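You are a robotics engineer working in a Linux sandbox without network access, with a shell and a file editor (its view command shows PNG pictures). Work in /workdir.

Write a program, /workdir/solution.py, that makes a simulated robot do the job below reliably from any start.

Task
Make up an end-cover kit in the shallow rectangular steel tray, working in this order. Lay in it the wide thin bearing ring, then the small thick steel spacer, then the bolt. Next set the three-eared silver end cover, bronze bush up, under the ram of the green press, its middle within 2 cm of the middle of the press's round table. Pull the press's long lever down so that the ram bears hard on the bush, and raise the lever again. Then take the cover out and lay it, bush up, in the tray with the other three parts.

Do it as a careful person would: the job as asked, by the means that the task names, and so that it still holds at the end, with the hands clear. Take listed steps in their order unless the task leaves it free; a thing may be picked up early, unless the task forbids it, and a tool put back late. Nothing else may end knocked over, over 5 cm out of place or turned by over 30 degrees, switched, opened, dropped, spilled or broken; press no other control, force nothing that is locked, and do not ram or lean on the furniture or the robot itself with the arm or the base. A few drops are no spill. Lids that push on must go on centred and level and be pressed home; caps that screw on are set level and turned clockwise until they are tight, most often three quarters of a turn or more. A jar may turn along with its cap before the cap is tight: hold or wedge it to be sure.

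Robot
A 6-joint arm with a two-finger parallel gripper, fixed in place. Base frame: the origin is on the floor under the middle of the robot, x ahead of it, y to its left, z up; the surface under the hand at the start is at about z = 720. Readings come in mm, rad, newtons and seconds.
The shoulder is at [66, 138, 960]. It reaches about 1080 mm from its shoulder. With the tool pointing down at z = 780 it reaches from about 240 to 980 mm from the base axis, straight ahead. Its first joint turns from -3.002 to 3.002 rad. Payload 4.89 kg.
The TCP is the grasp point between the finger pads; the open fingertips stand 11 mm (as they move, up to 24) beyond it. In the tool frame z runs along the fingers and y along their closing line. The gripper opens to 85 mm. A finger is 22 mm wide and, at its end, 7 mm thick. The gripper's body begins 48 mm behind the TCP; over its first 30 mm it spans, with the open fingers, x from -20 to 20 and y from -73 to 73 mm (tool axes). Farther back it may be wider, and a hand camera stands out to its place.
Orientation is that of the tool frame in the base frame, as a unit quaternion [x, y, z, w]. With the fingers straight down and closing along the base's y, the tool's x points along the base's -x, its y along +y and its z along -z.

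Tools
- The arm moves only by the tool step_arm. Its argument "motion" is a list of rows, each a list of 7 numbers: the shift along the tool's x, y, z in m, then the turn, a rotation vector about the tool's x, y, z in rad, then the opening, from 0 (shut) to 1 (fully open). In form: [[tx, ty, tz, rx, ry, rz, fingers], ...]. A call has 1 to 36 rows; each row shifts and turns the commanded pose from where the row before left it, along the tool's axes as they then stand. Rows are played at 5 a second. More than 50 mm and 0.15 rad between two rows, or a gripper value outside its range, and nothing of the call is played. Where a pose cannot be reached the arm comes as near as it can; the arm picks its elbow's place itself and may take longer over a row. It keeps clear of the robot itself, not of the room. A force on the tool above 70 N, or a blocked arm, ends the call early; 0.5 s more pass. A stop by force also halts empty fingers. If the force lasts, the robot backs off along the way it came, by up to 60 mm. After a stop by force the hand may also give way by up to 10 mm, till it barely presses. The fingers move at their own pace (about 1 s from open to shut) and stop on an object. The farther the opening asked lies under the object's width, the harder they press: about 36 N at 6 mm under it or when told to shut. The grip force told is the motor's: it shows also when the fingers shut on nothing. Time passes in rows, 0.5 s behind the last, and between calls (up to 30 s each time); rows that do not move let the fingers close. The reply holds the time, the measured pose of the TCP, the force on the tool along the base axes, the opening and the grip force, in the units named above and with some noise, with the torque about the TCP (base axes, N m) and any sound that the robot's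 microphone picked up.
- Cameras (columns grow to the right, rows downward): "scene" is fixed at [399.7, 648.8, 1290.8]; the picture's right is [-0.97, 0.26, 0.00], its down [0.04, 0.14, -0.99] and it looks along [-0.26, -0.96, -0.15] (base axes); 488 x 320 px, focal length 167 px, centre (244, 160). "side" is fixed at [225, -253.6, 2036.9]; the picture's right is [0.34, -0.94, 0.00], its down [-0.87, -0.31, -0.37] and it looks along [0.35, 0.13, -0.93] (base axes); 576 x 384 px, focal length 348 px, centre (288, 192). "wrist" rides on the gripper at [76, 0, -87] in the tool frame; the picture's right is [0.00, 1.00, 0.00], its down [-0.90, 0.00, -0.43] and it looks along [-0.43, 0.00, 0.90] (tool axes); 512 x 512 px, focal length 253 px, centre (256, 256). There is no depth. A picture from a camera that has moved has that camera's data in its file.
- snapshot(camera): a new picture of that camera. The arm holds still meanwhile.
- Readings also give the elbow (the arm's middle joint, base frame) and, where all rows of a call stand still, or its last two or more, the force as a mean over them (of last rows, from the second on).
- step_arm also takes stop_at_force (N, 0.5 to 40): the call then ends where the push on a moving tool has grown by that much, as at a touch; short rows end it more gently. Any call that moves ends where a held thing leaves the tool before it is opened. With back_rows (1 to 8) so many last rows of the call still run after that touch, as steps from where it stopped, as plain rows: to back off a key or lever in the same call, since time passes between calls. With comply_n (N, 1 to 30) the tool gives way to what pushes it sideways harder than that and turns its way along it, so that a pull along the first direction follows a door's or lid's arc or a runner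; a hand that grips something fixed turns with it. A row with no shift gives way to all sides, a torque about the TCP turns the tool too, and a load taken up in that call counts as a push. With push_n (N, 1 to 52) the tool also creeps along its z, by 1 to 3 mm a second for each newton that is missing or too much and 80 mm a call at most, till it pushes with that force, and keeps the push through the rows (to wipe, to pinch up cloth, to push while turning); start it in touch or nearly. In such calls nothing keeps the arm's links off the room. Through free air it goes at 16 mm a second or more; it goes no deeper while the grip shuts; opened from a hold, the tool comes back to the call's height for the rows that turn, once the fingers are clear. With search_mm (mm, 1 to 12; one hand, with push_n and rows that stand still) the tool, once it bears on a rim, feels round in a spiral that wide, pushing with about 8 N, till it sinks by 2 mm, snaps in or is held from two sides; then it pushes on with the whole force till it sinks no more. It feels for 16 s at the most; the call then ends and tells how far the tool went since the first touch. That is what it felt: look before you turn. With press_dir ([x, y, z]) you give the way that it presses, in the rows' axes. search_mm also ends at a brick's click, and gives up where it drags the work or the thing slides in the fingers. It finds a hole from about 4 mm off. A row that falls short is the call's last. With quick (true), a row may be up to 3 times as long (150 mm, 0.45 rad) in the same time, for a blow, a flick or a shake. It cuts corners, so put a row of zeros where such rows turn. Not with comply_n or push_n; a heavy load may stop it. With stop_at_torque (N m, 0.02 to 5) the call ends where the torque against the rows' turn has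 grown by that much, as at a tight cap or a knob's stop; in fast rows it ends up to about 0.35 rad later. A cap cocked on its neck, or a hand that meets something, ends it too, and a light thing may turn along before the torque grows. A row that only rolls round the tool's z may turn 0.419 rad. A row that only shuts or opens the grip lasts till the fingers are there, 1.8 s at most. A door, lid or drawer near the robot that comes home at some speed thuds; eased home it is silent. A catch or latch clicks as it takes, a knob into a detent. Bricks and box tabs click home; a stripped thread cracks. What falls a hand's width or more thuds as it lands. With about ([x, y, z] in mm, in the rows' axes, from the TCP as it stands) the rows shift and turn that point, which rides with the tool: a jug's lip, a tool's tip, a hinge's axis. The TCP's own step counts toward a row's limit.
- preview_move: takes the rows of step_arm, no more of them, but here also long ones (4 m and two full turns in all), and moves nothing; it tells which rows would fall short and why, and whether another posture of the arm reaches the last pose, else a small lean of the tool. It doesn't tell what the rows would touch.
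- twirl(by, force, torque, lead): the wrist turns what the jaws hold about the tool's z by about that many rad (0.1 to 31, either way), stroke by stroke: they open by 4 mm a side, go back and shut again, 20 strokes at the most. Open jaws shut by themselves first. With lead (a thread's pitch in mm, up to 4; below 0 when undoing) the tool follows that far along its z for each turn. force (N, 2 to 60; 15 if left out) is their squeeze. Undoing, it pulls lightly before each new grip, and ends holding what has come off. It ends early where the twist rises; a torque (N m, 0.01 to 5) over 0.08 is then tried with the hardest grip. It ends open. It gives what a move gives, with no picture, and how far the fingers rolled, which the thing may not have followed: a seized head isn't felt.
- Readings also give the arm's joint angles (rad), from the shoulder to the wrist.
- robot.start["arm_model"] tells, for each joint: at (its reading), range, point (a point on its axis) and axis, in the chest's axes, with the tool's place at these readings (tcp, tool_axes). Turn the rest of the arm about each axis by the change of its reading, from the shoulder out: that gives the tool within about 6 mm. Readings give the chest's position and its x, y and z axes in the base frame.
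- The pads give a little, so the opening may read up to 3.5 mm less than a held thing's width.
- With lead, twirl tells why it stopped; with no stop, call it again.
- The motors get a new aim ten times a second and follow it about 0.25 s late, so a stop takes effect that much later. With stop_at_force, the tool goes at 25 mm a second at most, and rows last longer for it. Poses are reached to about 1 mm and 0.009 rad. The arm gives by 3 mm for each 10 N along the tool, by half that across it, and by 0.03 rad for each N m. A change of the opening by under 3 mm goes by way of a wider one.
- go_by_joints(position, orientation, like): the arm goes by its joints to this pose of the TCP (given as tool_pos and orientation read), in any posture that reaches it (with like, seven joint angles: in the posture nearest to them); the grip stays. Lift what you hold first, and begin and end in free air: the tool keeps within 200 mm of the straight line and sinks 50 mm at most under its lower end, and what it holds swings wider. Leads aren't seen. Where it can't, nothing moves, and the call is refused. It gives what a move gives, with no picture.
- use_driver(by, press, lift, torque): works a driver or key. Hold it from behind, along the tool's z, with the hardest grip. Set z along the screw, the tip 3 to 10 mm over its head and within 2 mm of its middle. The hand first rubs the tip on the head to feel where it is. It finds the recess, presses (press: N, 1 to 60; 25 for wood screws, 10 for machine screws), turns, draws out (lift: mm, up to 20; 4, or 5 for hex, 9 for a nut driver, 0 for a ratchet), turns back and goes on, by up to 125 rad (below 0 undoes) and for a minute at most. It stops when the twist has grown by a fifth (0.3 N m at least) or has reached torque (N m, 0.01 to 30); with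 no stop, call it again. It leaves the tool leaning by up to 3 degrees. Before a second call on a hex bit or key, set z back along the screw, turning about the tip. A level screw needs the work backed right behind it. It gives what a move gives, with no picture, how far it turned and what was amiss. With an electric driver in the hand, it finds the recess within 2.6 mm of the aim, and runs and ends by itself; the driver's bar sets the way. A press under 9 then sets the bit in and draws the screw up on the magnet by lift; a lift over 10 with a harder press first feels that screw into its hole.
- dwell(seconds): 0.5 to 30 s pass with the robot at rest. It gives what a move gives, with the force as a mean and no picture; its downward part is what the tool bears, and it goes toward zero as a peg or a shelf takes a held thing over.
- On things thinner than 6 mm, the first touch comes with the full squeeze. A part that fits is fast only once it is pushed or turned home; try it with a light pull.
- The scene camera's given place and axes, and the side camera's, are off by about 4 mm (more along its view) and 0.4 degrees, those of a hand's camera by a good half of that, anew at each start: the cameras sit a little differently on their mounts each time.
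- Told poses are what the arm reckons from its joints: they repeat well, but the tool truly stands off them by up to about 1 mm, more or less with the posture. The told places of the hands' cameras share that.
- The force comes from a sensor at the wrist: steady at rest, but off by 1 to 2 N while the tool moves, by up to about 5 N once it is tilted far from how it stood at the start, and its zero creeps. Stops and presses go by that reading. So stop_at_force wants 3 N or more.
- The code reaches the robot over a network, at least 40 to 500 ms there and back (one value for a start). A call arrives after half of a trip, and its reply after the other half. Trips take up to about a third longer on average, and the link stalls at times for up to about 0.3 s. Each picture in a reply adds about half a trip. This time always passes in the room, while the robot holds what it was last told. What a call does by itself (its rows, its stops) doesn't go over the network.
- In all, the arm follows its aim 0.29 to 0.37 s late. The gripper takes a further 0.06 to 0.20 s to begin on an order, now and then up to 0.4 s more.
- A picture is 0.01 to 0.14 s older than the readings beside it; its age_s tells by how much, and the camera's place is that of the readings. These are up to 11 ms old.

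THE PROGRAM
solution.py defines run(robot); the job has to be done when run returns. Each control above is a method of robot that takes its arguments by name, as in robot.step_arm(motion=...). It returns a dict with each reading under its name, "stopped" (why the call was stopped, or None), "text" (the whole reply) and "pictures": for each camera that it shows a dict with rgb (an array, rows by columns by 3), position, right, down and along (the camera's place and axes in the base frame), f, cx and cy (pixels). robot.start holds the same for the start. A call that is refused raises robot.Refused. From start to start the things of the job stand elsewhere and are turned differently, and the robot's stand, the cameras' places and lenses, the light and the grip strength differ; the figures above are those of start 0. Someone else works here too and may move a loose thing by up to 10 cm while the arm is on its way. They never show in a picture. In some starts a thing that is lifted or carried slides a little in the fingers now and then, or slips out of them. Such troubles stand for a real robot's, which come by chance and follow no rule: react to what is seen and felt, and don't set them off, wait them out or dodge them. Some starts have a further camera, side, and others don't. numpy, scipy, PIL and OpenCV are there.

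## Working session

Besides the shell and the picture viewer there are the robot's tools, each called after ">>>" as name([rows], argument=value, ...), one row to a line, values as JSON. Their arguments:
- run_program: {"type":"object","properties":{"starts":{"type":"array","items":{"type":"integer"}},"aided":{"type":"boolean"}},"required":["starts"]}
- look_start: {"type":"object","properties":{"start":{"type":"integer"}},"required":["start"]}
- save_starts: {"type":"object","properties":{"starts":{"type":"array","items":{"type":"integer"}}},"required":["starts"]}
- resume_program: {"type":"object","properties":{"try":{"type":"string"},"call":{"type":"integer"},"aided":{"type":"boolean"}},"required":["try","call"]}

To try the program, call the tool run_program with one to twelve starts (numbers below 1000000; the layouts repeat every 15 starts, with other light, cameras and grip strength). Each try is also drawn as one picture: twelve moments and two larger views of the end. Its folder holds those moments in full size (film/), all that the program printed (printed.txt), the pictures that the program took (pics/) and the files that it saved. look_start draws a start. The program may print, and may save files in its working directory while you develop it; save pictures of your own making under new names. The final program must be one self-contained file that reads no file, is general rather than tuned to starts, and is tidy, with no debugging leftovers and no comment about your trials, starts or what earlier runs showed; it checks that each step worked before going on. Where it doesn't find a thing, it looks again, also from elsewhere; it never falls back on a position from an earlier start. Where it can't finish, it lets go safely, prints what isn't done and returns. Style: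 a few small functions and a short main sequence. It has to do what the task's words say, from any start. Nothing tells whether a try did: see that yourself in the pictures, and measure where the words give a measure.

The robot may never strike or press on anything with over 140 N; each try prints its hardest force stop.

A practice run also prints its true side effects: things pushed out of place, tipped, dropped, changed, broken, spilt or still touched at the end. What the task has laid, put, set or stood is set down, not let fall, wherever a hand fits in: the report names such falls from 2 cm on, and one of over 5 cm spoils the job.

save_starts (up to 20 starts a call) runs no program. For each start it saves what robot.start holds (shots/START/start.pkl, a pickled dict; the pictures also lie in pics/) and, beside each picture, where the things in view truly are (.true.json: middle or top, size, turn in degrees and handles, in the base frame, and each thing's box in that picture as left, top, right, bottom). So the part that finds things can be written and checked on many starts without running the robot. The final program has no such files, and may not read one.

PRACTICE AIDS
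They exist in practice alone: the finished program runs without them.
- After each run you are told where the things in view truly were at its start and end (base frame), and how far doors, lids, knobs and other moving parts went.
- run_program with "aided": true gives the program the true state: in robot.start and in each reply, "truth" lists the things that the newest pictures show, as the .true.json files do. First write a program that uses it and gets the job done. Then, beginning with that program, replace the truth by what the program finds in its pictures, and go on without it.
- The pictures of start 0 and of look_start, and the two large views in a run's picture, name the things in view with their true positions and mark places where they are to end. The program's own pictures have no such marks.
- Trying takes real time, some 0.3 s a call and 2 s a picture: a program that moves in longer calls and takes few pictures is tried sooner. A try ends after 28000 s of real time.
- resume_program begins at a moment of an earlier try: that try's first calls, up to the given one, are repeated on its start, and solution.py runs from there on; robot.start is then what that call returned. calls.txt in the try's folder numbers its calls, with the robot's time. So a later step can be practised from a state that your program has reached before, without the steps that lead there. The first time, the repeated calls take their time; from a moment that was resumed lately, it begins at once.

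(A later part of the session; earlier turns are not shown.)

```bash
cd /workdir; ls dev runs; wc -l dev/main.py; sed -n 1,330p dev/main.py
```

```text
dev:
a.png
b.png
build.sh
c_a.png
c_b.png
c_c.png
cam0.npy
exp1.py
fake.py
kin.py
lib0.py
m1.py
m2.py
m3.py
m4.py
main.py
mont.py
ov.py
plan.py
s_a.png
s_b.png
s_c.png
summ.py
t1.py
t2.py
w_a.png
w_b.png
w_c.png
wrap.py

runs:
002_start0
003_start0
004_start0
751 dev/main.py
"""Makes up an end-cover kit: ring, spacer and bolt into the tray, then the cover through the press.

Things are found by matching their outlines in the hand camera's pictures, and every move is
checked against a ball model of the arm. Lengths are mm, angles degrees, joint angles rad.
"""
from collections import namedtuple
from functools import reduce
from itertools import combinations

import cv2
import numpy as np
from scipy.spatial.transform import Rotation


class Trouble(Exception):
    """A step did not work."""


# ------------------------------------------------------------------ frames
def turn(axis, degrees):
    angle = np.radians(np.asarray(degrees, float))
    i, j = {"x": (1, 2), "y": (2, 0), "z": (0, 1)}[axis]
    frame = np.tile(np.eye(4), angle.shape + (1, 1))
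    frame[..., i, i] = frame[..., j, j] = np.cos(angle)
    frame[..., j, i], frame[..., i, j] = np.sin(angle), -np.sin(angle)
    return frame


def shift(x=0.0, y=0.0, z=0.0):
    offset = np.stack(np.broadcast_arrays(x, y, z), -1)
    frame = np.tile(np.eye(4), offset.shape[:-1] + (1, 1))
    frame[..., :3, 3] = offset
    return frame


def pointing(heading, tilt):
    """Axes whose z leans from straight down by tilt towards heading."""
    return turn("z", heading) @ turn("y", 180.0 - np.asarray(tilt))


def origin(frame):
    return frame[..., :3, 3]


def yaw_of(frame):
    return np.degrees(np.arctan2(frame[1, 0], frame[0, 0]))


def outward(frame, points):
    """Points given in a frame, in base coordinates."""
    return points @ np.swapaxes(frame[..., :3, :3], -1, -2) + frame[..., None, :3, 3]


def inward(frame, points):
    """Points given in base coordinates, in a frame."""
    return (points - origin(frame)) @ frame[:3, :3]


def apart(a, b):
    return np.linalg.norm((origin(a) - origin(b))[..., :2], axis=-1)


def grid(*axes):
    return [a.ravel() for a in np.meshgrid(*axes, indexing="ij")]


# ------------------------------------------------------------------ what the things look like
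# A thing's frame lies under its middle, on what it stands on. A mark (x, y, z, cue, weight) is a
# point where a picture should show an edge (the cue is its normal's angle) or a colour; a weight
# below zero says that it should not. A block (x0, x1, y0, y1, z0, z1, rounding) is solid.
GREEN, BRONZE = -1, -2
Shape = namedtuple("Shape", "marks blocks period radius sure")
Grip = namedtuple("Grip", "width lowest")


def circle(radius, z, weight=1.0, colour=None):
    angles = np.arange(0, 360, 10 if radius > 20 else 15)
    return [(radius * np.cos(np.radians(a)), radius * np.sin(np.radians(a)), z, colour or a, weight / len(angles))
            for a in angles]


def line(x0, y0, x1, y1, z, weight=1.0, colour=None, count=12):
    normal = np.degrees(np.arctan2(y1 - y0, x1 - x0)) % 180 + 90
    return [(x, y, z, colour or normal, weight / count)
            for x, y in np.linspace((x0, y0), (x1, y1), 2 * count + 1)[1::2]]


def mirrored(marks):
    """The marks and their mirror images in the x axis."""
    return marks + [(x, -y, z, cue if cue < 0 else -cue % 180, weight) for x, y, z, cue, weight in marks]


def disc(radius, z0, z1, x=0, y=0):
    return (x, x, y, y, z0, z1, radius)


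def cover_marks(bush_top):
    return (circle(35, 9) + circle(26.6, 20.5) + circle(15, bush_top) + circle(11.7, bush_top)
            + circle(13.3, bush_top, 1.5, BRONZE))


PRESS, TRAY, RING, SPACER, BOLT, COVER = "press", "tray", "bearing ring", "spacer", "bolt", "end cover"
PROUD, FLUSH = 31.0, 20.5
SHAPES = {
    PRESS: Shape(circle(68, 40, 3) + line(-90, -65, -90, 65, 0) + line(-80, -65, -80, 65, 30, 1, GREEN)
                 + line(-20, 0, 90, 0, 260, 1, GREEN) + circle(45, 40, -1, GREEN)
                 + mirrored(line(-80, 75, 145, 75, 26) + line(60, 55, 145, 55, 30, 0.5, GREEN)),
                 [(-90, 155, -75, 75, 0, 30, 0), disc(69, 0, 40), (85, 150, -25, 25, 0, 260, 0),
                  (-28, 105, -33, 33, 180, 260, 0), disc(20, 102, 114), (-13, 13, -13, 13, 114, 328, 0),
                  (15, 53, -76, -33, 180, 240, 0)], 360, 190, 0.4),
    TRAY: Shape(mirrored(line(-72, 104, 72, 104, 25) + line(84, 0, 84, 92, 25, 0.6, count=8)
                         + line(-84, 0, -84, 92, 25, 0.6, count=8)),
                [(-85, 85, 99, 105, 0, 25, 0), (-85, 85, -105, -99, 0, 25, 0),
                 (79, 85, -105, 105, 0, 25, 0), (-85, -79, -105, 105, 0, 25, 0)], 180, 135, 0.4),
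    COVER: Shape(cover_marks(PROUD), [disc(51, 0, 10), disc(27, 0, 31)], 0, 51, 0.4),
    RING: Shape(circle(34, 16) + circle(25.2, 16) + circle(13.3, 25, -2, BRONZE), [disc(34, 0, 16)], 0, 34, 0.4),
    SPACER: Shape(circle(21, 18) + circle(9, 18), [disc(21, 0, 18)], 0, 21, 0.4),
    BOLT: Shape(mirrored(line(-21, 5, 28, 5, 7) + line(-29, 9.5, -22, 9.5, 9, 0.2, count=3)
                         + line(-29, 0, -29, 8, 12, 0.2, count=3) + line(29, 0, 29, 4, 7, 0.1, count=2)
                         + line(34, 5, 54, 5, 7, -0.4, count=5) + line(-54, 5, -34, 5, 7, -0.4, count=5)),
                [(-22, 22, -2, 2, 0, 17, 8)], 360, 30, 0.4),
}
GRIPS = {RING: Grip(68, 2.5), SPACER: Grip(42, 2.5), BOLT: Grip(10, 2.0), COVER: Grip(53, 10.0)}
PRESS_TABLE, TRAY_FLOOR, TRAY_INSIDE = 40.0, 3.0, np.array([79.0, 99.0])
LEVER_PIVOT, LEVER_LEAN, HANDLE_RADIUS, HANDLE_WIDTH = shift(34, -60, 218), 24.8, 305.0, 24.0
LEVER_BLOCKS = [disc(6, -35, 260), disc(12, 260, 350)]

# The bench that the press is bolted to, in the press's frame: its top, and what else is mounted on it.
BENCH_TOP = [(-490, 368, -436, 1300, -50, 0, 0)]
FITTINGS = [(-147, 3, 310, 430, 0, 30, 0), (-105, -5, 338, 402, 0, 200, 0), (-135, -60, 315, 335, 125, 148, 0),
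            disc(56, 0, 48, 113, 370), (-185, 75, -390, -170, 0, 100, 0), (310, 360, -400, 150, 0, 80, 0),
            (-265, -65, 490, 590, 0, 30, 0), (-200, 100, 630, 1300, 0, 110, 0), (390, 900, -900, 1300, 0, 1200, 0)]


def gaps(points, frame, blocks):
    """Distance of each point from the nearest of a thing's blocks."""
    x, y, z = np.ascontiguousarray(np.moveaxis(inward(frame, points), -1, 0), np.float32)
    nearest = np.inf
    for x0, x1, y0, y1, z0, z1, rounding in np.asarray(blocks, np.float32):
        level = np.sqrt((x - x.clip(x0, x1)) ** 2 + (y - y.clip(y0, y1)) ** 2) - rounding
        nearest = np.minimum(nearest, np.maximum(level, 0) ** 2 + (z - z.clip(z0, z1)) ** 2)
    return np.sqrt(nearest)


def nearest_gaps(points, solids):
    return np.min([gaps(points, frame, blocks) for frame, blocks in solids], 0)


# ------------------------------------------------------------------ the arm's shape and reach
SHOULDER = np.array([60.0, 0.0, 960.0])
UPPER_ARM, FOREARM, WRIST_SIDE, WRIST_LINK, HAND_LENGTH = 425.0, 392.0, 134.0, 100.0, 242.0
JOINT_LOW = np.array([-2.85, -1.55, 0.25, -1.05, 0.35, -2.9])
JOINT_HIGH = np.array([2.85, 1.85, 2.76, 4.65, 2.6, 2.9])
CAMERA = shift(76.0, 0.0, -87.0) @ turn("y", -25.5)
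STAND = (np.eye(4), [(-200, 178, -225, 150, 0, 797, 0)])
FULLY_OPEN = 85.0

# A ball (x, y, z, radius, margin) covers a piece of a link, and wants its margin free around it.
UPPER_BALLS = np.array([(0, 0, -100, 62, 10), (0, 0, 0, 62, 10)] + [(0, 138, z, 62, 10) for z in (0, 100, 200, 300)])
FORE_BALLS = np.array([(0, 138, 0, 75, 10), (0, 7, 0, 65, 10), (0, 7, 90, 50, 10)]
                      + [(0, 7, z, 44, 10) for z in (160, 220, 280, 340)] + [(0, y, FOREARM, 48, 10) for y in (-8, 55)])
WRIST_BALLS = np.array([(-12, 0, 0, 48, 10), (45, 0, 0, 45, 10)])
BODY_BALLS = np.array([(0, 0, -255, 50, 10), (0, 0, -205, 44, 8), (0, 0, -165, 42, 6), (0, 0, -125, 42, 5),
                       (52, 0, -116, 12, 4)]
                      + [ball for s in (-1, 1) for ball in ((81, 10 * s, -100, 20, 4), (-41, 6 * s, -95, 16, 3),
                                                            (-41, 6 * s, -108, 16, 3), (9 * s, 0, -59, 13, 3),
                                                            (0, 18 * s, -72, 21, 3))])


def finger_tip(opening):
    """How far the fingertips stand beyond the TCP."""
    return np.sqrt(57.15**2 - (opening / 2 - 4.8) ** 2) - 32.3


def finger_balls(opening, load):
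    """Balls that cover the fingers, and a held thing of the radius load."""
    half, tip = opening / 2, finger_tip(opening)
    quarter = [(7, half + 3.5, tip - 4, 4, 2), (5, half + 6.5, tip - 13, 6.5, 2), (5, half + 6.5, tip - 26, 7, 2),
               (8, half + 9, tip - 43, 11, 3), (3, half + 20, tip - 48, 12, 3), (0, 45 + half / 4, -72, 19, 4)]
    balls = [(sx * x, sy * y, z, r, m) for x, y, z, r, m in quarter for sx in (-1, 1) for sy in (-1, 1)]
    return np.array(balls + [(0, 0, 14, load, 3)] * bool(load))


def joints_for(tool):
    """Joint angles (elbow up, wrist not flipped) for tool frames."""
    x, z = tool[..., :3, 0], tool[..., :3, 2]
    wrist = origin(tool) - HAND_LENGTH * z - SHOULDER
    radius = np.maximum(np.hypot(wrist[..., 0], wrist[..., 1]), WRIST_SIDE)
    q1 = np.arctan2(wrist[..., 1], wrist[..., 0]) - np.arcsin(WRIST_SIDE / radius)
    ahead = np.stack([np.cos(q1), np.sin(q1), 0 * q1], -1)
    left = np.cross((0, 0, 1), ahead)
    link = np.cross(z, left)
    link /= np.linalg.norm(link, axis=-1, keepdims=True) + 1e-9
    end = wrist - WRIST_LINK * link
    out, up = (end * ahead).sum(-1), end[..., 2]
    q3 = np.arccos(np.clip((out**2 + up**2 - UPPER_ARM**2 - FOREARM**2) / (2 * UPPER_ARM * FOREARM), -1, 1))
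    q2 = np.arctan2(out, up) - np.arctan2(FOREARM * np.sin(q3), UPPER_ARM + FOREARM * np.cos(q3))
    q4 = q2 + q3 + np.arctan2(link[..., 2], (link * ahead).sum(-1))
    q5 = np.arccos(np.clip((z * left).sum(-1), -1, 1))
    q6 = np.arctan2(-(x * np.cross(z, link)).sum(-1), -(x * link).sum(-1))
    return np.stack([q1, q2, q3, q4, q5, q6], -1)


def links_for(q):
    """Frames of the upper arm, the forearm, the wrist and the tool."""
    q1, q2, q3, q4, q5, q6 = np.moveaxis(np.degrees(q), -1, 0)
    upper = shift(*SHOULDER) @ turn("z", q1) @ turn("y", q2)
    fore = upper @ shift(z=UPPER_ARM) @ turn("y", q3)
    wrist = fore @ shift(0.0, WRIST_SIDE, FOREARM) @ turn("y", -q4)
    tool = wrist @ shift(WRIST_LINK) @ turn("x", 90.0 - q5) @ pointing(0.0, 0.0) @ turn("z", q6) @ shift(z=HAND_LENGTH)
    return upper, fore, wrist, tool


def clearance(q, solids, bench, opening, load=0.0, slack=0.0):
    """The tightest gap around the arm, in units of its margin: 1 or more is safe."""
    hand = np.vstack([BODY_BALLS, finger_balls(opening, load)])
    groups = (UPPER_BALLS, FORE_BALLS, WRIST_BALLS, hand)
    upper, fore, wrist, tool = (outward(frame, balls[:, :3]) for frame, balls in zip(links_for(q), groups))
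    points, balls = np.concatenate([fore, wrist, tool], -2), np.vstack(groups[1:])
    gap = np.minimum(nearest_gaps(points, solids), points[..., 2] - bench + 10 * (balls[:, 3] < 8))
    room = ((gap - balls[:, 3] - np.asarray(slack)[..., None]) / balls[:, 4]).min(-1)
    bulky = hand[:, 3] > 15
    own = np.linalg.norm(tool[..., bulky, None, :] - np.concatenate([upper, fore], -2)[..., None, :, :], axis=-1)
    own = (own - hand[bulky, 3, None] - np.vstack(groups[:2])[:, 3]).min((-1, -2)) / 10
    return np.min([room, own, 1 + 20 * np.minimum(q - JOINT_LOW, JOINT_HIGH - q).min(-1)], 0)


def route(start, goal, room):
    """Joint angles along the shortest way found that room(q, slack) allows, or None."""
    rng = np.random.default_rng(0)
    along = np.linspace(0, 3, 46)
    blend = np.maximum(0, 1 - abs(along[:, None] - np.arange(4)))
    slack = np.minimum(18.0, 40 * np.minimum(along, 3 - along))
    need = min(1.0, room(np.array([start, goal]), 0.0).min() - 0.1)
    for scatter, count in ((0, 1), (0.08, 40), (0.16, 60), (0.3, 100), (0.5, 200), (0.7, 400)):
        corners = np.tile(np.linspace(start, goal, 4), (count, 1, 1))
        corners[:, 1:3] += scatter * (rng.normal(size=(count, 1, 6)) + 0.5 * rng.normal(size=(count, 2, 6)))
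        ways = blend @ corners
        ways = ways[room(ways, slack).min(-1) >= need]
        if len(ways):
            lengths = np.linalg.norm(np.diff(origin(links_for(ways)[-1]), axis=1), axis=-1).sum(-1)
            return ways[lengths.argmin()]
    return None


# ------------------------------------------------------------------ finding things in pictures
class View:
    """A picture of the hand camera, turned into edge and colour cues, with the hand blanked out."""

    def __init__(self, picture, camera_error, hand_points, hand_radii):
        self.frame = np.eye(4)
        self.frame[:3] = np.column_stack([picture[k] for k in ("right", "down", "along", "position")])
        self.frame = self.frame @ shift(*camera_error)
        self.focal, self.centre = picture["f"], (picture["cx"] - 0.5, picture["cy"] - 0.5)
        self.free = np.ones(picture["rgb"].shape[:2], np.float32)
        for u, v, depth, radius in zip(*self.project(hand_points), hand_radii):
            if depth > radius + 10:
                cv2.circle(self.free, (int(u), int(v)), int((radius + 4) * self.focal / depth), 0, -1)
        rgb = cv2.GaussianBlur(picture["rgb"].astype(np.float32), (0, 0), 0.9)
        rgb *= 100 / np.maximum(np.median(rgb[self.free > 0], 0), 1)
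        r, g, b = np.moveaxis(rgb, -1, 0)
        grey = (r + g + b) / 3
        self.colours = {GREEN: np.clip((g - np.maximum(r, b)) / (grey + 10) * 8 - 0.4, 0, 1),
                        BRONZE: np.clip((np.minimum(r, g) - b) / (grey + 10) * 5 - 0.4, 0, 1)}
        squares = sum((cv2.Sobel(c, -1, 1, 0) + 1j * cv2.Sobel(c, -1, 0, 1)) ** 2 for c in (grey, (r - g) / 2))
        self.edges = np.sqrt(squares / (abs(squares) + 12 * np.median(abs(squares)[self.free > 0]) + 10))

    def project(self, points):
        x, y, depth = np.moveaxis(inward(self.frame, points), -1, 0)
        scale = self.focal / np.maximum(depth, 1.0)
        return (self.centre[0] + x * scale).astype(np.float32), (self.centre[1] + y * scale).astype(np.float32), depth

    def cues_on(self, plane):
        """For a level grid of points: is it seen, its edge (at twice the normal's angle), its colours."""
        u, v, depth = self.project(plane)
        u[depth < 20] = -9
        seen, eu, ev, green, bronze = (cv2.remap(np.ascontiguousarray(image), u, v, cv2.INTER_LINEAR) for image in (
            self.free, self.edges.real, self.edges.imag, self.colours[GREEN], self.colours[BRONZE]))
        eu, ev = (cv2.remap(np.ascontiguousarray(image), u, v, cv2.INTER_NEAREST) for image in (self.edges.real, self.edges.imag))
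        (ux, uy), (vx, vy) = np.gradient(u), np.gradient(v)
        normal = eu * ux + ev * vx + 1j * (eu * uy + ev * vy)
        edge = normal**2 * (eu**2 + ev**2) / (abs(normal) ** 2 + 1e-12)
        return np.array([np.ones_like(seen), edge.real, edge.imag, green, bronze]) * seen


def match(marks, views, near, radius, step, yaws):
    """For a level grid of places around near: the places, how well the marks fit there, and at which yaw."""
    marks = np.array(marks)
    inner, rim = int(radius / step), int(np.hypot(marks[:, 0], marks[:, 1]).max() / step) + 2
    axis = step * np.arange(-inner - rim, inner + rim + 1)
    plane = np.stack(np.broadcast_arrays(axis[:, None], axis, 0.0), -1) + near
    maps = {}
    for z in set(marks[:, 2]):
        seen, real, imag, green, bronze = sum(view.cues_on(plane + (0, 0, z)) for view in views)
        seen = np.maximum(seen, min(len(views), 1.5))
        maps[z, GREEN], maps[z, BRONZE] = green / seen, bronze / seen
        for k in range(12):
            maps[z, k] = (real * np.float32(np.cos(k * np.pi / 6)) + imag * np.float32(np.sin(k * np.pi / 6))) / seen
    size = 2 * inner + 1
    best, best_yaw = np.full((size, size), -9.0), np.zeros((size, size))
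    for yaw in yaws:
        fit = np.zeros((size, size), np.float32)
        cells = np.round(outward(turn("z", yaw), marks[:, :3])[:, :2] / step).astype(int) + rim
        for (i, j), (z, cue, weight) in zip(cells, marks[:, 2:].tolist()):
            fit += weight * maps[z, cue if cue < 0 else round((cue + yaw) / 15) % 12][i:i + size, j:j + size]
        best_yaw[fit > best], best = yaw, np.maximum(best, fit)
    places = plane[rim:-rim, rim:-rim].reshape(-1, 3)
    return places, best.ravel() / marks[:, 4].clip(0).sum(), best_yaw.ravel()


def find(shape, views, near, radius, allowed):
    """The frame where a shape fits best within radius of near, and how well (up to 1)."""
    step = max(1.0, min(np.linalg.norm(origin(view.frame) - near) / view.focal for view in views))
    yaw_step = min(10.0, np.degrees(2 * step / shape.radius))
    places, fits, yaws = match(shape.marks, views, near, radius, step, np.arange(0, shape.period or 1, yaw_step))
    k = np.where(allowed(places), fits, -9).argmax()
    around = yaws[k] + np.linspace(-yaw_step, yaw_step, 9) if shape.period else [0.0]
    places, fits, yaws = match(shape.marks, views, places[k], 2 * step, step / 2, around)
    k = fits.argmax()
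    return shift(*places[k]) @ turn("z", yaws[k]), fits[k]


# ------------------------------------------------------------------ the robot at its bench
class Cell:
    """Moves the robot and keeps what is known about the bench."""

    def __init__(self, robot):
        self.robot, self.reading = robot, robot.start
        self.tool, self.opening, self.held = self.measured(), FULLY_OPEN, None
        self.bench, self.camera_error = 720.0, np.zeros(3)
```

```bash
cd /workdir; sed -n 330,900p dev/main.py
```

```text
        self.bench, self.camera_error = 720.0, np.zeros(3)
        self.at, self.lever_angle, self.shapes = {}, 0.0, dict(SHAPES)
        self.overview = [self.view_of(robot.start)]

    def measured(self):
        tool = shift(*self.reading["tool_pos"])
        tool[:3, :3] = Rotation.from_quat(self.reading["orientation"]).as_matrix()
        return tool

    @property
    def width(self):
        return min(self.reading["gripper_width"], FULLY_OPEN)

    @property
    def load(self):
        return SHAPES[self.held].radius if self.held else 0.0

    def lever(self, angle):
        return self.at[PRESS] @ LEVER_PIVOT @ turn("y", LEVER_LEAN - np.asarray(angle))

    def solids(self, *without):
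        solids = [STAND] + [(frame, SHAPES[name].blocks) for name, frame in self.at.items()
                            if name not in (self.held, *without)]
        if PRESS in self.at and PRESS not in without:
            solids += [(self.at[PRESS], FITTINGS), (self.lever(self.lever_angle), LEVER_BLOCKS)]
        return solids

    def room(self, q, slack=0.0):
        return clearance(q, self.solids(), self.bench, self.width, self.load, slack)

    def rows(self, frames, step):
        rows = []
        for last, frame in zip([self.tool, *frames], frames):
            change = np.linalg.inv(last) @ frame
            way, spin = origin(change), Rotation.from_matrix(change[:3, :3]).as_rotvec()
            count = int(max(1, np.ceil(np.linalg.norm(way) / step), np.ceil(np.linalg.norm(spin) / 0.14)))
            for k in range(count):
                ahead = Rotation.from_rotvec(-spin * k / count).apply(way / count / 1000)
                rows.append([*ahead.tolist(), *(spin / count).tolist(), self.opening / FULLY_OPEN])
        return rows

    def play(self, frames, step=45.0, **guard):
        """Moves through the tool frames; tells whether it got to the end."""
        rows = self.rows(frames, step)
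        for first in range(0, len(rows), 36):
            self.reading = self.robot.step_arm(motion=rows[first:first + 36], **guard)
            if self.reading["stopped"] or "out of reach" in self.reading["text"]:
                self.tool = self.measured()
                return False
        self.tool = frames[-1]
        return True

    def move(self, frames, step=45.0, **guard):
        """Moves through free air, and brings the commanded pose in line with the measured one."""
        if not self.play(frames, step, **guard):
            raise Trouble(self.reading["stopped"] or "a pose was out of reach")
        error = np.linalg.inv(self.tool) @ self.measured()
        if Rotation.from_matrix(error[:3, :3]).magnitude() > 0.012:
            self.tool = self.measured()
        elif np.linalg.norm(origin(error)) > 1.3:
            self.tool = self.tool @ shift(*origin(error))

    def fingers(self, opening):
        self.opening = float(min(opening, FULLY_OPEN))
        self.play([self.tool])
        return self.width

    def travel(self, goal):
        way = route(joints_for(self.tool), joints_for(goal), self.room)
        if way is None:
            raise Trouble("there is no clear way")
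        frames = links_for(way)[-1]
        rows = np.cumsum(np.maximum(np.linalg.norm(np.diff(origin(frames), axis=0), axis=-1) / 30,
                                    np.linalg.norm(np.diff(way, axis=0), axis=-1) / 0.12))
        self.move([*frames[1:-1][np.diff(rows.astype(int)) > 0], goal])

    def view_of(self, reply):
        balls = np.vstack([BODY_BALLS, finger_balls(self.width, self.load)])
        return View(reply["pictures"]["wrist"], self.camera_error, outward(self.measured(), balls[:, :3]), balls[:, 3])

    def snapshot(self):
        return self.view_of(self.robot.snapshot(camera="wrist"))

    def look_at(self, target, distance, unlike=()):
        """A view of a point from about that far, steep and unhindered, and unlike the given views."""
        far, heading, slant, roll = grid((1, 1.2, 1.5), np.arange(0, 360, 20), (8, 20, 32, 45), (0, 90, 180, 270))
        eyes = shift(*target) @ pointing(heading, slant) @ shift(z=-far * distance) @ turn("z", roll) @ turn("y", -7)
        tools = eyes @ np.linalg.inv(CAMERA)
        q = joints_for(tools)
        sight = target + np.linspace(0.15, 0.9, 14)[:, None, None] * (origin(eyes) - target)
        hidden = np.maximum(45 - nearest_gaps(sight + (0, 0, 30), self.solids(*GRIPS, TRAY)).min(0), 0)
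        cost = slant / 25 + 3 * far + hidden / 8 + 0.4 * np.linalg.norm(q - joints_for(self.tool), axis=-1)
        for view in unlike:
            cost += 1.5 * eyes[:, :3, 1] @ view.frame[:3, 1] + 6 * np.maximum(eyes[:, :3, 2] @ view.frame[:3, 2], 0.8)
        cost[self.room(q, 15.0) < 1] = np.inf
        if np.isinf(cost.min()):
            raise Trouble("there is no place to look from")
        self.travel(tools[cost.argmin()])
        return self.snapshot()


# ------------------------------------------------------------------ looking for things
def in_tray(cell, points, margin=0.0):
    return (abs(inward(cell.at[TRAY], points)[..., :2]) < TRAY_INSIDE - margin).all(-1)


def in_press(cell, frame):
    return origin(frame)[2] > cell.bench + PRESS_TABLE / 2


def spot(cell, name, views, near, radius, shun=()):
    """Where a thing shows best in the views, on a free place around near, and how well."""
    def allowed(places):
        free = np.linalg.norm(places[:, :2], axis=-1) < 1200
        for place in shun:
            free &= np.linalg.norm(places - origin(place), axis=-1) > 40
        if name != PRESS:
            free &= gaps(places * (1, 1, 0) + (0, 0, cell.bench), cell.at[PRESS], BENCH_TOP) < 1
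            free &= nearest_gaps(places + (0, 0, 8), cell.solids(name, *GRIPS if name == TRAY else ())) > 4
        return free

    frame, fit = find(cell.shapes[name], views, np.asarray(near, float), radius, allowed)
    if name in cell.at and SHAPES[name].period == 180 and frame[:2, 0] @ cell.at[name][:2, 0] < 0:
        frame = frame @ turn("z", 180)
    if name in GRIPS and TRAY in cell.at and not in_press(cell, frame):
        frame[2, 3] = cell.bench + TRAY_FLOOR * in_tray(cell, origin(frame))
    return frame, fit


def survey(cell, lap):
    """New views of the whole bench, from other places on each lap."""
    if PRESS not in cell.at:
        headings = np.degrees(joints_for(cell.tool)[0]) * 0 + np.array([(0, -50), (50, 100), (-100, 0)][lap % 3]) + 9 * lap
        targets, distance = outward(turn("z", headings), np.array([(650.0, 0, cell.bench)]))[:, 0], 800
    else:
        middles = np.array([(-280, -170, 0), (-280, 130, 0), (-280, 430, 0), (80, 210, 0)])
        targets, distance = outward(cell.at[PRESS], middles + (40 * lap, -50 * lap, 0)), 400 - 40 * lap
    return [cell.look_at(target, distance, cell.overview[-1:] * bool(lap)) for target in targets]


def guesses(cell, name):
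    """Places worth a close look: where the thing was last, then what ever new surveys suggest."""
    if name in cell.at:
        yield cell.at[name]
    for lap in range(4):
        if lap or name in cell.at:
            cell.overview = survey(cell, lap)
        middle = (0, 0, cell.bench) if name == PRESS else outward(cell.at[PRESS], np.array([(-60.0, 100, 0)]))[0]
        tried = []
        for _ in range(3):
            frame, fit = spot(cell, name, cell.overview, middle, 1200 if name == PRESS else 560, tried)
            if fit < SHAPES[name].sure / 2:
                break
            tried.append(frame)
            yield frame


def locate(cell, name):
    """Finds a thing and makes sure of it from close by."""
    distance = 170 + 1.5 * SHAPES[name].radius
    for guess in guesses(cell, name):
        views = []
        for _ in range(2):
            views.append(cell.look_at(origin(guess) + (0, 0, 15), distance, views))
            frame, fit = spot(cell, name, views[-1:], origin(guess), 120)
            if fit >= SHAPES[name].sure:
                cell.at[name] = frame
                return frame
    raise Trouble(f"the {name} was not found")


def calibrate(cell):
    """Works out how the camera really sits, and the bench's height, from four views of the cover."""
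    for _ in range(3):
        middle = origin(locate(cell, COVER))
        views, lhs, rhs = [], [], []
        for _ in range(4):
            view = cell.look_at(middle + (0, 0, FLUSH), 210, views)
            views.append(view)
            seen = origin(spot(cell, COVER, [view], middle, 15)[0]) + (0, 0, FLUSH)
            ray = (seen - origin(view.frame)) / np.linalg.norm(seen - origin(view.frame))
            across = np.eye(3) - np.outer(ray, ray)
            lhs.append(across @ np.hstack([np.eye(3), -view.frame[:3, :2]]))
            rhs.append(across @ (seen - middle - (0, 0, FLUSH)))
        lhs, rhs = np.vstack(lhs), np.concatenate(rhs)
        fix = np.linalg.solve(lhs.T @ lhs + np.diag([0, 0, 0.5, 0.03, 0.03]), lhs.T @ rhs)
        if abs(lhs @ fix - rhs).max() < 2.5:
            cell.camera_error = cell.camera_error + (fix[3], fix[4], 0)
            return


def take_stock(cell):
    locate(cell, PRESS)
    cell.overview = survey(cell, 0)
    calibrate(cell)
    for name in (RING, SPACER, BOLT, PRESS, TRAY):
        locate(cell, name)


# ------------------------------------------------------------------ planning a transfer
TILTS = np.arange(-40, 51, 10)
HEADINGS, PRESS_HEADINGS = np.arange(0, 360, 15), np.arange(-40, 41, 10)


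def grip_on(name, tilt):
    """The tool's frame in the part's, with the lowest corner of the pads just clear."""
    width, lowest = GRIPS[name]
    lean = np.radians(tilt)
    height = lowest + 11 * abs(np.sin(lean)) + 10 * np.cos(lean)
    return shift(z=height) @ pointing(0.0, tilt) @ shift(z=10 - finger_tip(width))


def way_in(cell, frame):
    """The shifts, from outside to none, by which the hand comes to a part at this frame."""
    if in_press(cell, frame):
        return shift(*(np.array([(-130, 0, 40), (-70, 0, 8), (-30, 0, 8), (0, 0, 8), (0, 0, 0)]) @ cell.at[PRESS][:3, :3].T).T)
    return shift(z=np.array([90, 45, 12, 0]))


def rate(cell, name, frames, opening):
    """How good it is to hold the part at frames[place, heading] with each tilt; 0 where it is unsafe."""
    solids = cell.solids(name)
    x0, x1, _, half, _, _, rounding = SHAPES[name].blocks[0]
    spine = outward(frames, np.array([(x0, 0, 5), (0, 0, 5), (x1, 0, 5)]))
    fits = nearest_gaps(spine + (0, 0, 0), solids).min(-1) > rounding + half + 5
    if in_press(cell, frames[0, 0]) or apart(frames[0, 0], cell.at[name]) < 0.1:
        fits[:] = True
    tools = frames[:, :, None] @ grip_on(name, TILTS)
    q = joints_for(way_in(cell, frames[0, 0])[:, None, None, None] @ tools)
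    room = 3.0 * (fits[..., None] & ((q > JOINT_LOW) & (q < JOINT_HIGH)).all((0, -1)))
    for posture in q[::-1]:
        good = room >= 1
        room[good] = np.minimum(room[good], clearance(posture[good], solids, cell.bench, opening))
    awkward = 0.01 * abs(TILTS) + 0.3 * abs(q[-1, ..., 4] - np.pi / 2) + 0.08 * abs(q[-1, ..., 5])
    return np.where(room < 1, 0, room + 1.5 - awkward)


def spread(frame, xs, ys, headings=HEADINGS):
    """Frames [place, heading] on a grid in the given frame."""
    return frame @ shift(*grid(xs, ys))[:, None] @ turn("z", headings)


def tray_places(cell, name):
    """Places in the tray, rated also by the room that they leave for the parts to come."""
    parts = list(GRIPS)[list(GRIPS).index(name):]
    places, ratings = [], []
    for part in parts:
        x, y = TRAY_INSIDE - SHAPES[part].radius - 7
        places.append(spread(cell.at[TRAY] @ shift(z=TRAY_FLOOR), np.linspace(-x, x, 6), np.linspace(-y, y, 7)))
        ratings.append(rate(cell, part, places[-1], GRIPS[part].width + 12))
    index = np.ix_(*[range(len(p)) for p in places])
    packing = reduce(np.minimum, [r.max((1, 2))[i] for r, i in zip(ratings, index)])
    for a, b in combinations(range(len(parts)), 2):
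        gap = apart(places[a][index[a], 0], places[b][index[b], 0]) - SHAPES[parts[a]].radius - SHAPES[parts[b]].radius
        packing = np.minimum(packing, gap / 5)
    packing = np.maximum(packing.reshape(len(places[0]), -1).max(-1), 1)
    return places[0], np.minimum(ratings[0], 0.9 * packing[:, None, None] + 0.1 * ratings[0] + 1)


def press_places(cell, name):
    places = spread(cell.at[PRESS] @ shift(z=PRESS_TABLE), [-3], [0], PRESS_HEADINGS)
    return places, rate(cell, name, places, GRIPS[name].width + 20)


def bench_places(cell, name):
    places = spread(cell.at[PRESS], (-370, -290, -210), (-80, 20, 120, 220))
    places = places[nearest_gaps(origin(places[:, 0]), cell.solids(name)) > SHAPES[name].radius + 40]
    return places, rate(cell, name, places, GRIPS[name].width + 22)


def plan_transfer(cell, name, destination):
    """The part's frame to take it by, the tilt, and where to set it: on a free place of the bench
    if no one grip serves both where it lies and where it is to go."""
    frame = cell.at[name]
    picks = spread(frame, [0], [0], (0, 180) if SHAPES[name].period else HEADINGS)
    if in_press(cell, frame):
        picks = spread(shift(*origin(frame)), [0], [0], yaw_of(cell.at[PRESS]) + PRESS_HEADINGS)
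    taking = rate(cell, name, picks, min(GRIPS[name].width + 22, FULLY_OPEN))[0]
    places, setting = destination(cell, name)
    both = np.minimum(taking.max(0), setting)
    if both.max() < max(1, min(taking.max(), setting.max(), 3.5) - 1):
        onward = setting.max((0, 1))
        places, setting = bench_places(cell, name)
        later = np.minimum(setting, onward).max((1, 2), keepdims=True)
        both = np.minimum(np.minimum(taking.max(0), setting), later)
    if both.max() < 1:
        raise Trouble(f"there is no safe way to move the {name}")
    place, heading, tilt = np.unravel_index((both + 0.1 * setting).argmax(), both.shape)
    return picks[0, taking[:, tilt].argmax()], TILTS[tilt], places[place, heading]


# ------------------------------------------------------------------ taking and setting down
def check_hold(cell, name):
    if not -7 < cell.width - GRIPS[name].width < 3:
        raise Trouble(f"the {name} is not in the fingers")


def pick_up(cell, name, frame, tilt):
    way, tool = way_in(cell, frame), frame @ grip_on(name, tilt)
    cell.fingers(GRIPS[name].width + 22)
    cell.travel(way[0] @ tool)
    if not in_press(cell, frame):
        cell.move([way[1] @ tool], 20)
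        seen, fit = spot(cell, name, [cell.snapshot()], origin(frame), 30)
        if fit < SHAPES[name].sure / 2 or apart(seen, frame) > 8:
            raise Trouble(f"the {name} is no longer where it was")
    cell.move(way[1:-1] @ tool, 5, stop_at_force=7)
    cell.move([tool], 2.5, stop_at_force=6)
    cell.fingers(0)
    check_hold(cell, name)
    cell.held = name
    cell.move(way[-2:0:-1] @ tool, 10)
    cell.move([way[0] @ tool], 20)
    check_hold(cell, name)


def set_down(cell, name, frame, tilt):
    way, tool = way_in(cell, frame), frame @ grip_on(name, tilt)
    cell.travel(way[0] @ tool)
    check_hold(cell, name)
    if in_tray(cell, origin(frame)):
        seen, fit = spot(cell, TRAY, [cell.snapshot()], origin(cell.at[TRAY]), 110)
    cell.move(way[1:-1] @ tool, 5, stop_at_force=7)
    cell.play([shift(z=-4) @ tool], 1.5, stop_at_force=4)
    check_hold(cell, name)
    cell.at[name], cell.held = frame, None
    cell.fingers(GRIPS[name].width + (20 if in_press(cell, frame) else 12))
    cell.move(way[-2:0:-1] @ tool, 8)
    cell.move([way[0] @ tool], 20)


def recover(cell):
    cell.held = None
    cell.fingers(cell.width + 15)
    cell.move([shift(z=50) @ cell.tool], 10)


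def bring(cell, name, destination, arrived):
    """Moves a part until it is seen where it is to be."""
    for _ in range(8):
        if arrived(cell, locate(cell, name)):
            return
        try:
            frame, tilt, place = plan_transfer(cell, name, destination)
            pick_up(cell, name, frame, tilt)
            set_down(cell, name, place, tilt)
        except Trouble as trouble:
            print(f"Trying again: {trouble}.")
            recover(cell)
    raise Trouble(f"the {name} would not stay where it belongs")


def lay_in_tray(cell, name):
    bring(cell, name, tray_places, lambda cell, frame: in_tray(cell, origin(frame), 10))


def set_under_ram(cell):
    bring(cell, COVER, press_places, lambda cell, frame: in_press(cell, frame) and apart(frame, cell.at[PRESS]) < 10)


# ------------------------------------------------------------------ the lever
def round_handle(cell, angle, heading, tilt, flip):
    """Tool frames with the handle between the fingers, which come from the side."""
    lever = cell.lever(angle)
    z = (cell.at[PRESS] @ pointing(heading, tilt))[..., :3, 2]
    y = np.cross(z, lever[..., :3, 2]) * np.asarray(flip)[..., None]
    y /= np.linalg.norm(y, axis=-1, keepdims=True)
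    tool = np.tile(np.eye(4), y.shape[:-1] + (1, 1))
    tool[..., :3, :] = np.stack(np.broadcast_arrays(np.cross(y, z), y, z, origin(lever @ shift(z=HANDLE_RADIUS))), -1)
    return tool


def plan_stroke(cell):
    """The hand's frame as a function of the lever's angle, clear over the whole stroke."""
    heading, tilt, flip = grid(np.arange(-80, -34, 5), np.arange(40, 101, 10), (-1, 1))
    solids = cell.solids()[:-1]
    room = [clearance(joints_for(round_handle(cell, angle, heading, tilt, flip)),
                      solids + [(cell.lever(angle), LEVER_BLOCKS[:1])], cell.bench, 40) for angle in range(-2, 120, 10)]
    room.append(cell.room(joints_for(round_handle(cell, 0, heading, tilt, flip) @ shift(z=-80))))
    room = np.min(room, 0)
    k = np.argmax(np.minimum(room, 3) - 0.02 * abs(heading + 60) - 0.01 * abs(tilt - 70) - 9 * (room < 1))
    if room[k] < 1:
        raise Trouble("the lever is out of reach")
    return lambda angle: round_handle(cell, angle, heading[k], tilt[k], flip[k])


def work_lever(cell):
    hand_at = plan_stroke(cell)
    cell.fingers(70)
    cell.travel(hand_at(0) @ shift(z=-80))
    cell.move([hand_at(0)], 5, stop_at_force=8)
    if abs(cell.fingers(HANDLE_WIDTH - 8) - HANDLE_WIDTH) > 6:
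        raise Trouble("the handle is not between the fingers")
    cell.fingers(HANDLE_WIDTH + 10)
    angle, push = 72.0, 0.0
    cell.play(hand_at(np.linspace(0, angle, 25)[1:]), 20)
    while push < 46 and angle < 121:
        angle += min(3.0, (54 - push) / 13)
        cell.play([hand_at(angle)], 5)
        push = cell.lever(angle)[:3, 0] @ cell.reading["force"]
    cell.play(hand_at(np.linspace(angle, 4, 36)[1:]), 20)
    cell.play(hand_at(np.arange(3, -5, -0.5)), 5, stop_at_force=6)
    cell.play([hand_at(0)], 5)
    cell.fingers(70)
    cell.move([hand_at(0) @ shift(z=-80)], 20)
    cell.shapes[COVER] = SHAPES[COVER]._replace(marks=cover_marks(FLUSH))


def run(robot):
    cell = Cell(robot)
    steps = [("find the things", take_stock),
             *[(f"lay the {name} in the tray", lambda cell, name=name: lay_in_tray(cell, name)) for name in (RING, SPACER, BOLT)],
             ("set the cover under the ram", set_under_ram),
             ("press the bush and raise the lever", work_lever),
             ("lay the cover in the tray", lambda cell: lay_in_tray(cell, COVER))]
    for done, (_, step) in enumerate(steps):
        try:
            step(cell)
        except Trouble as trouble:
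            print(f"Stopped: {trouble}. Not done: {'; '.join(what for what, _ in steps[done:])}.")
            return
    print("The kit is made up.")
```

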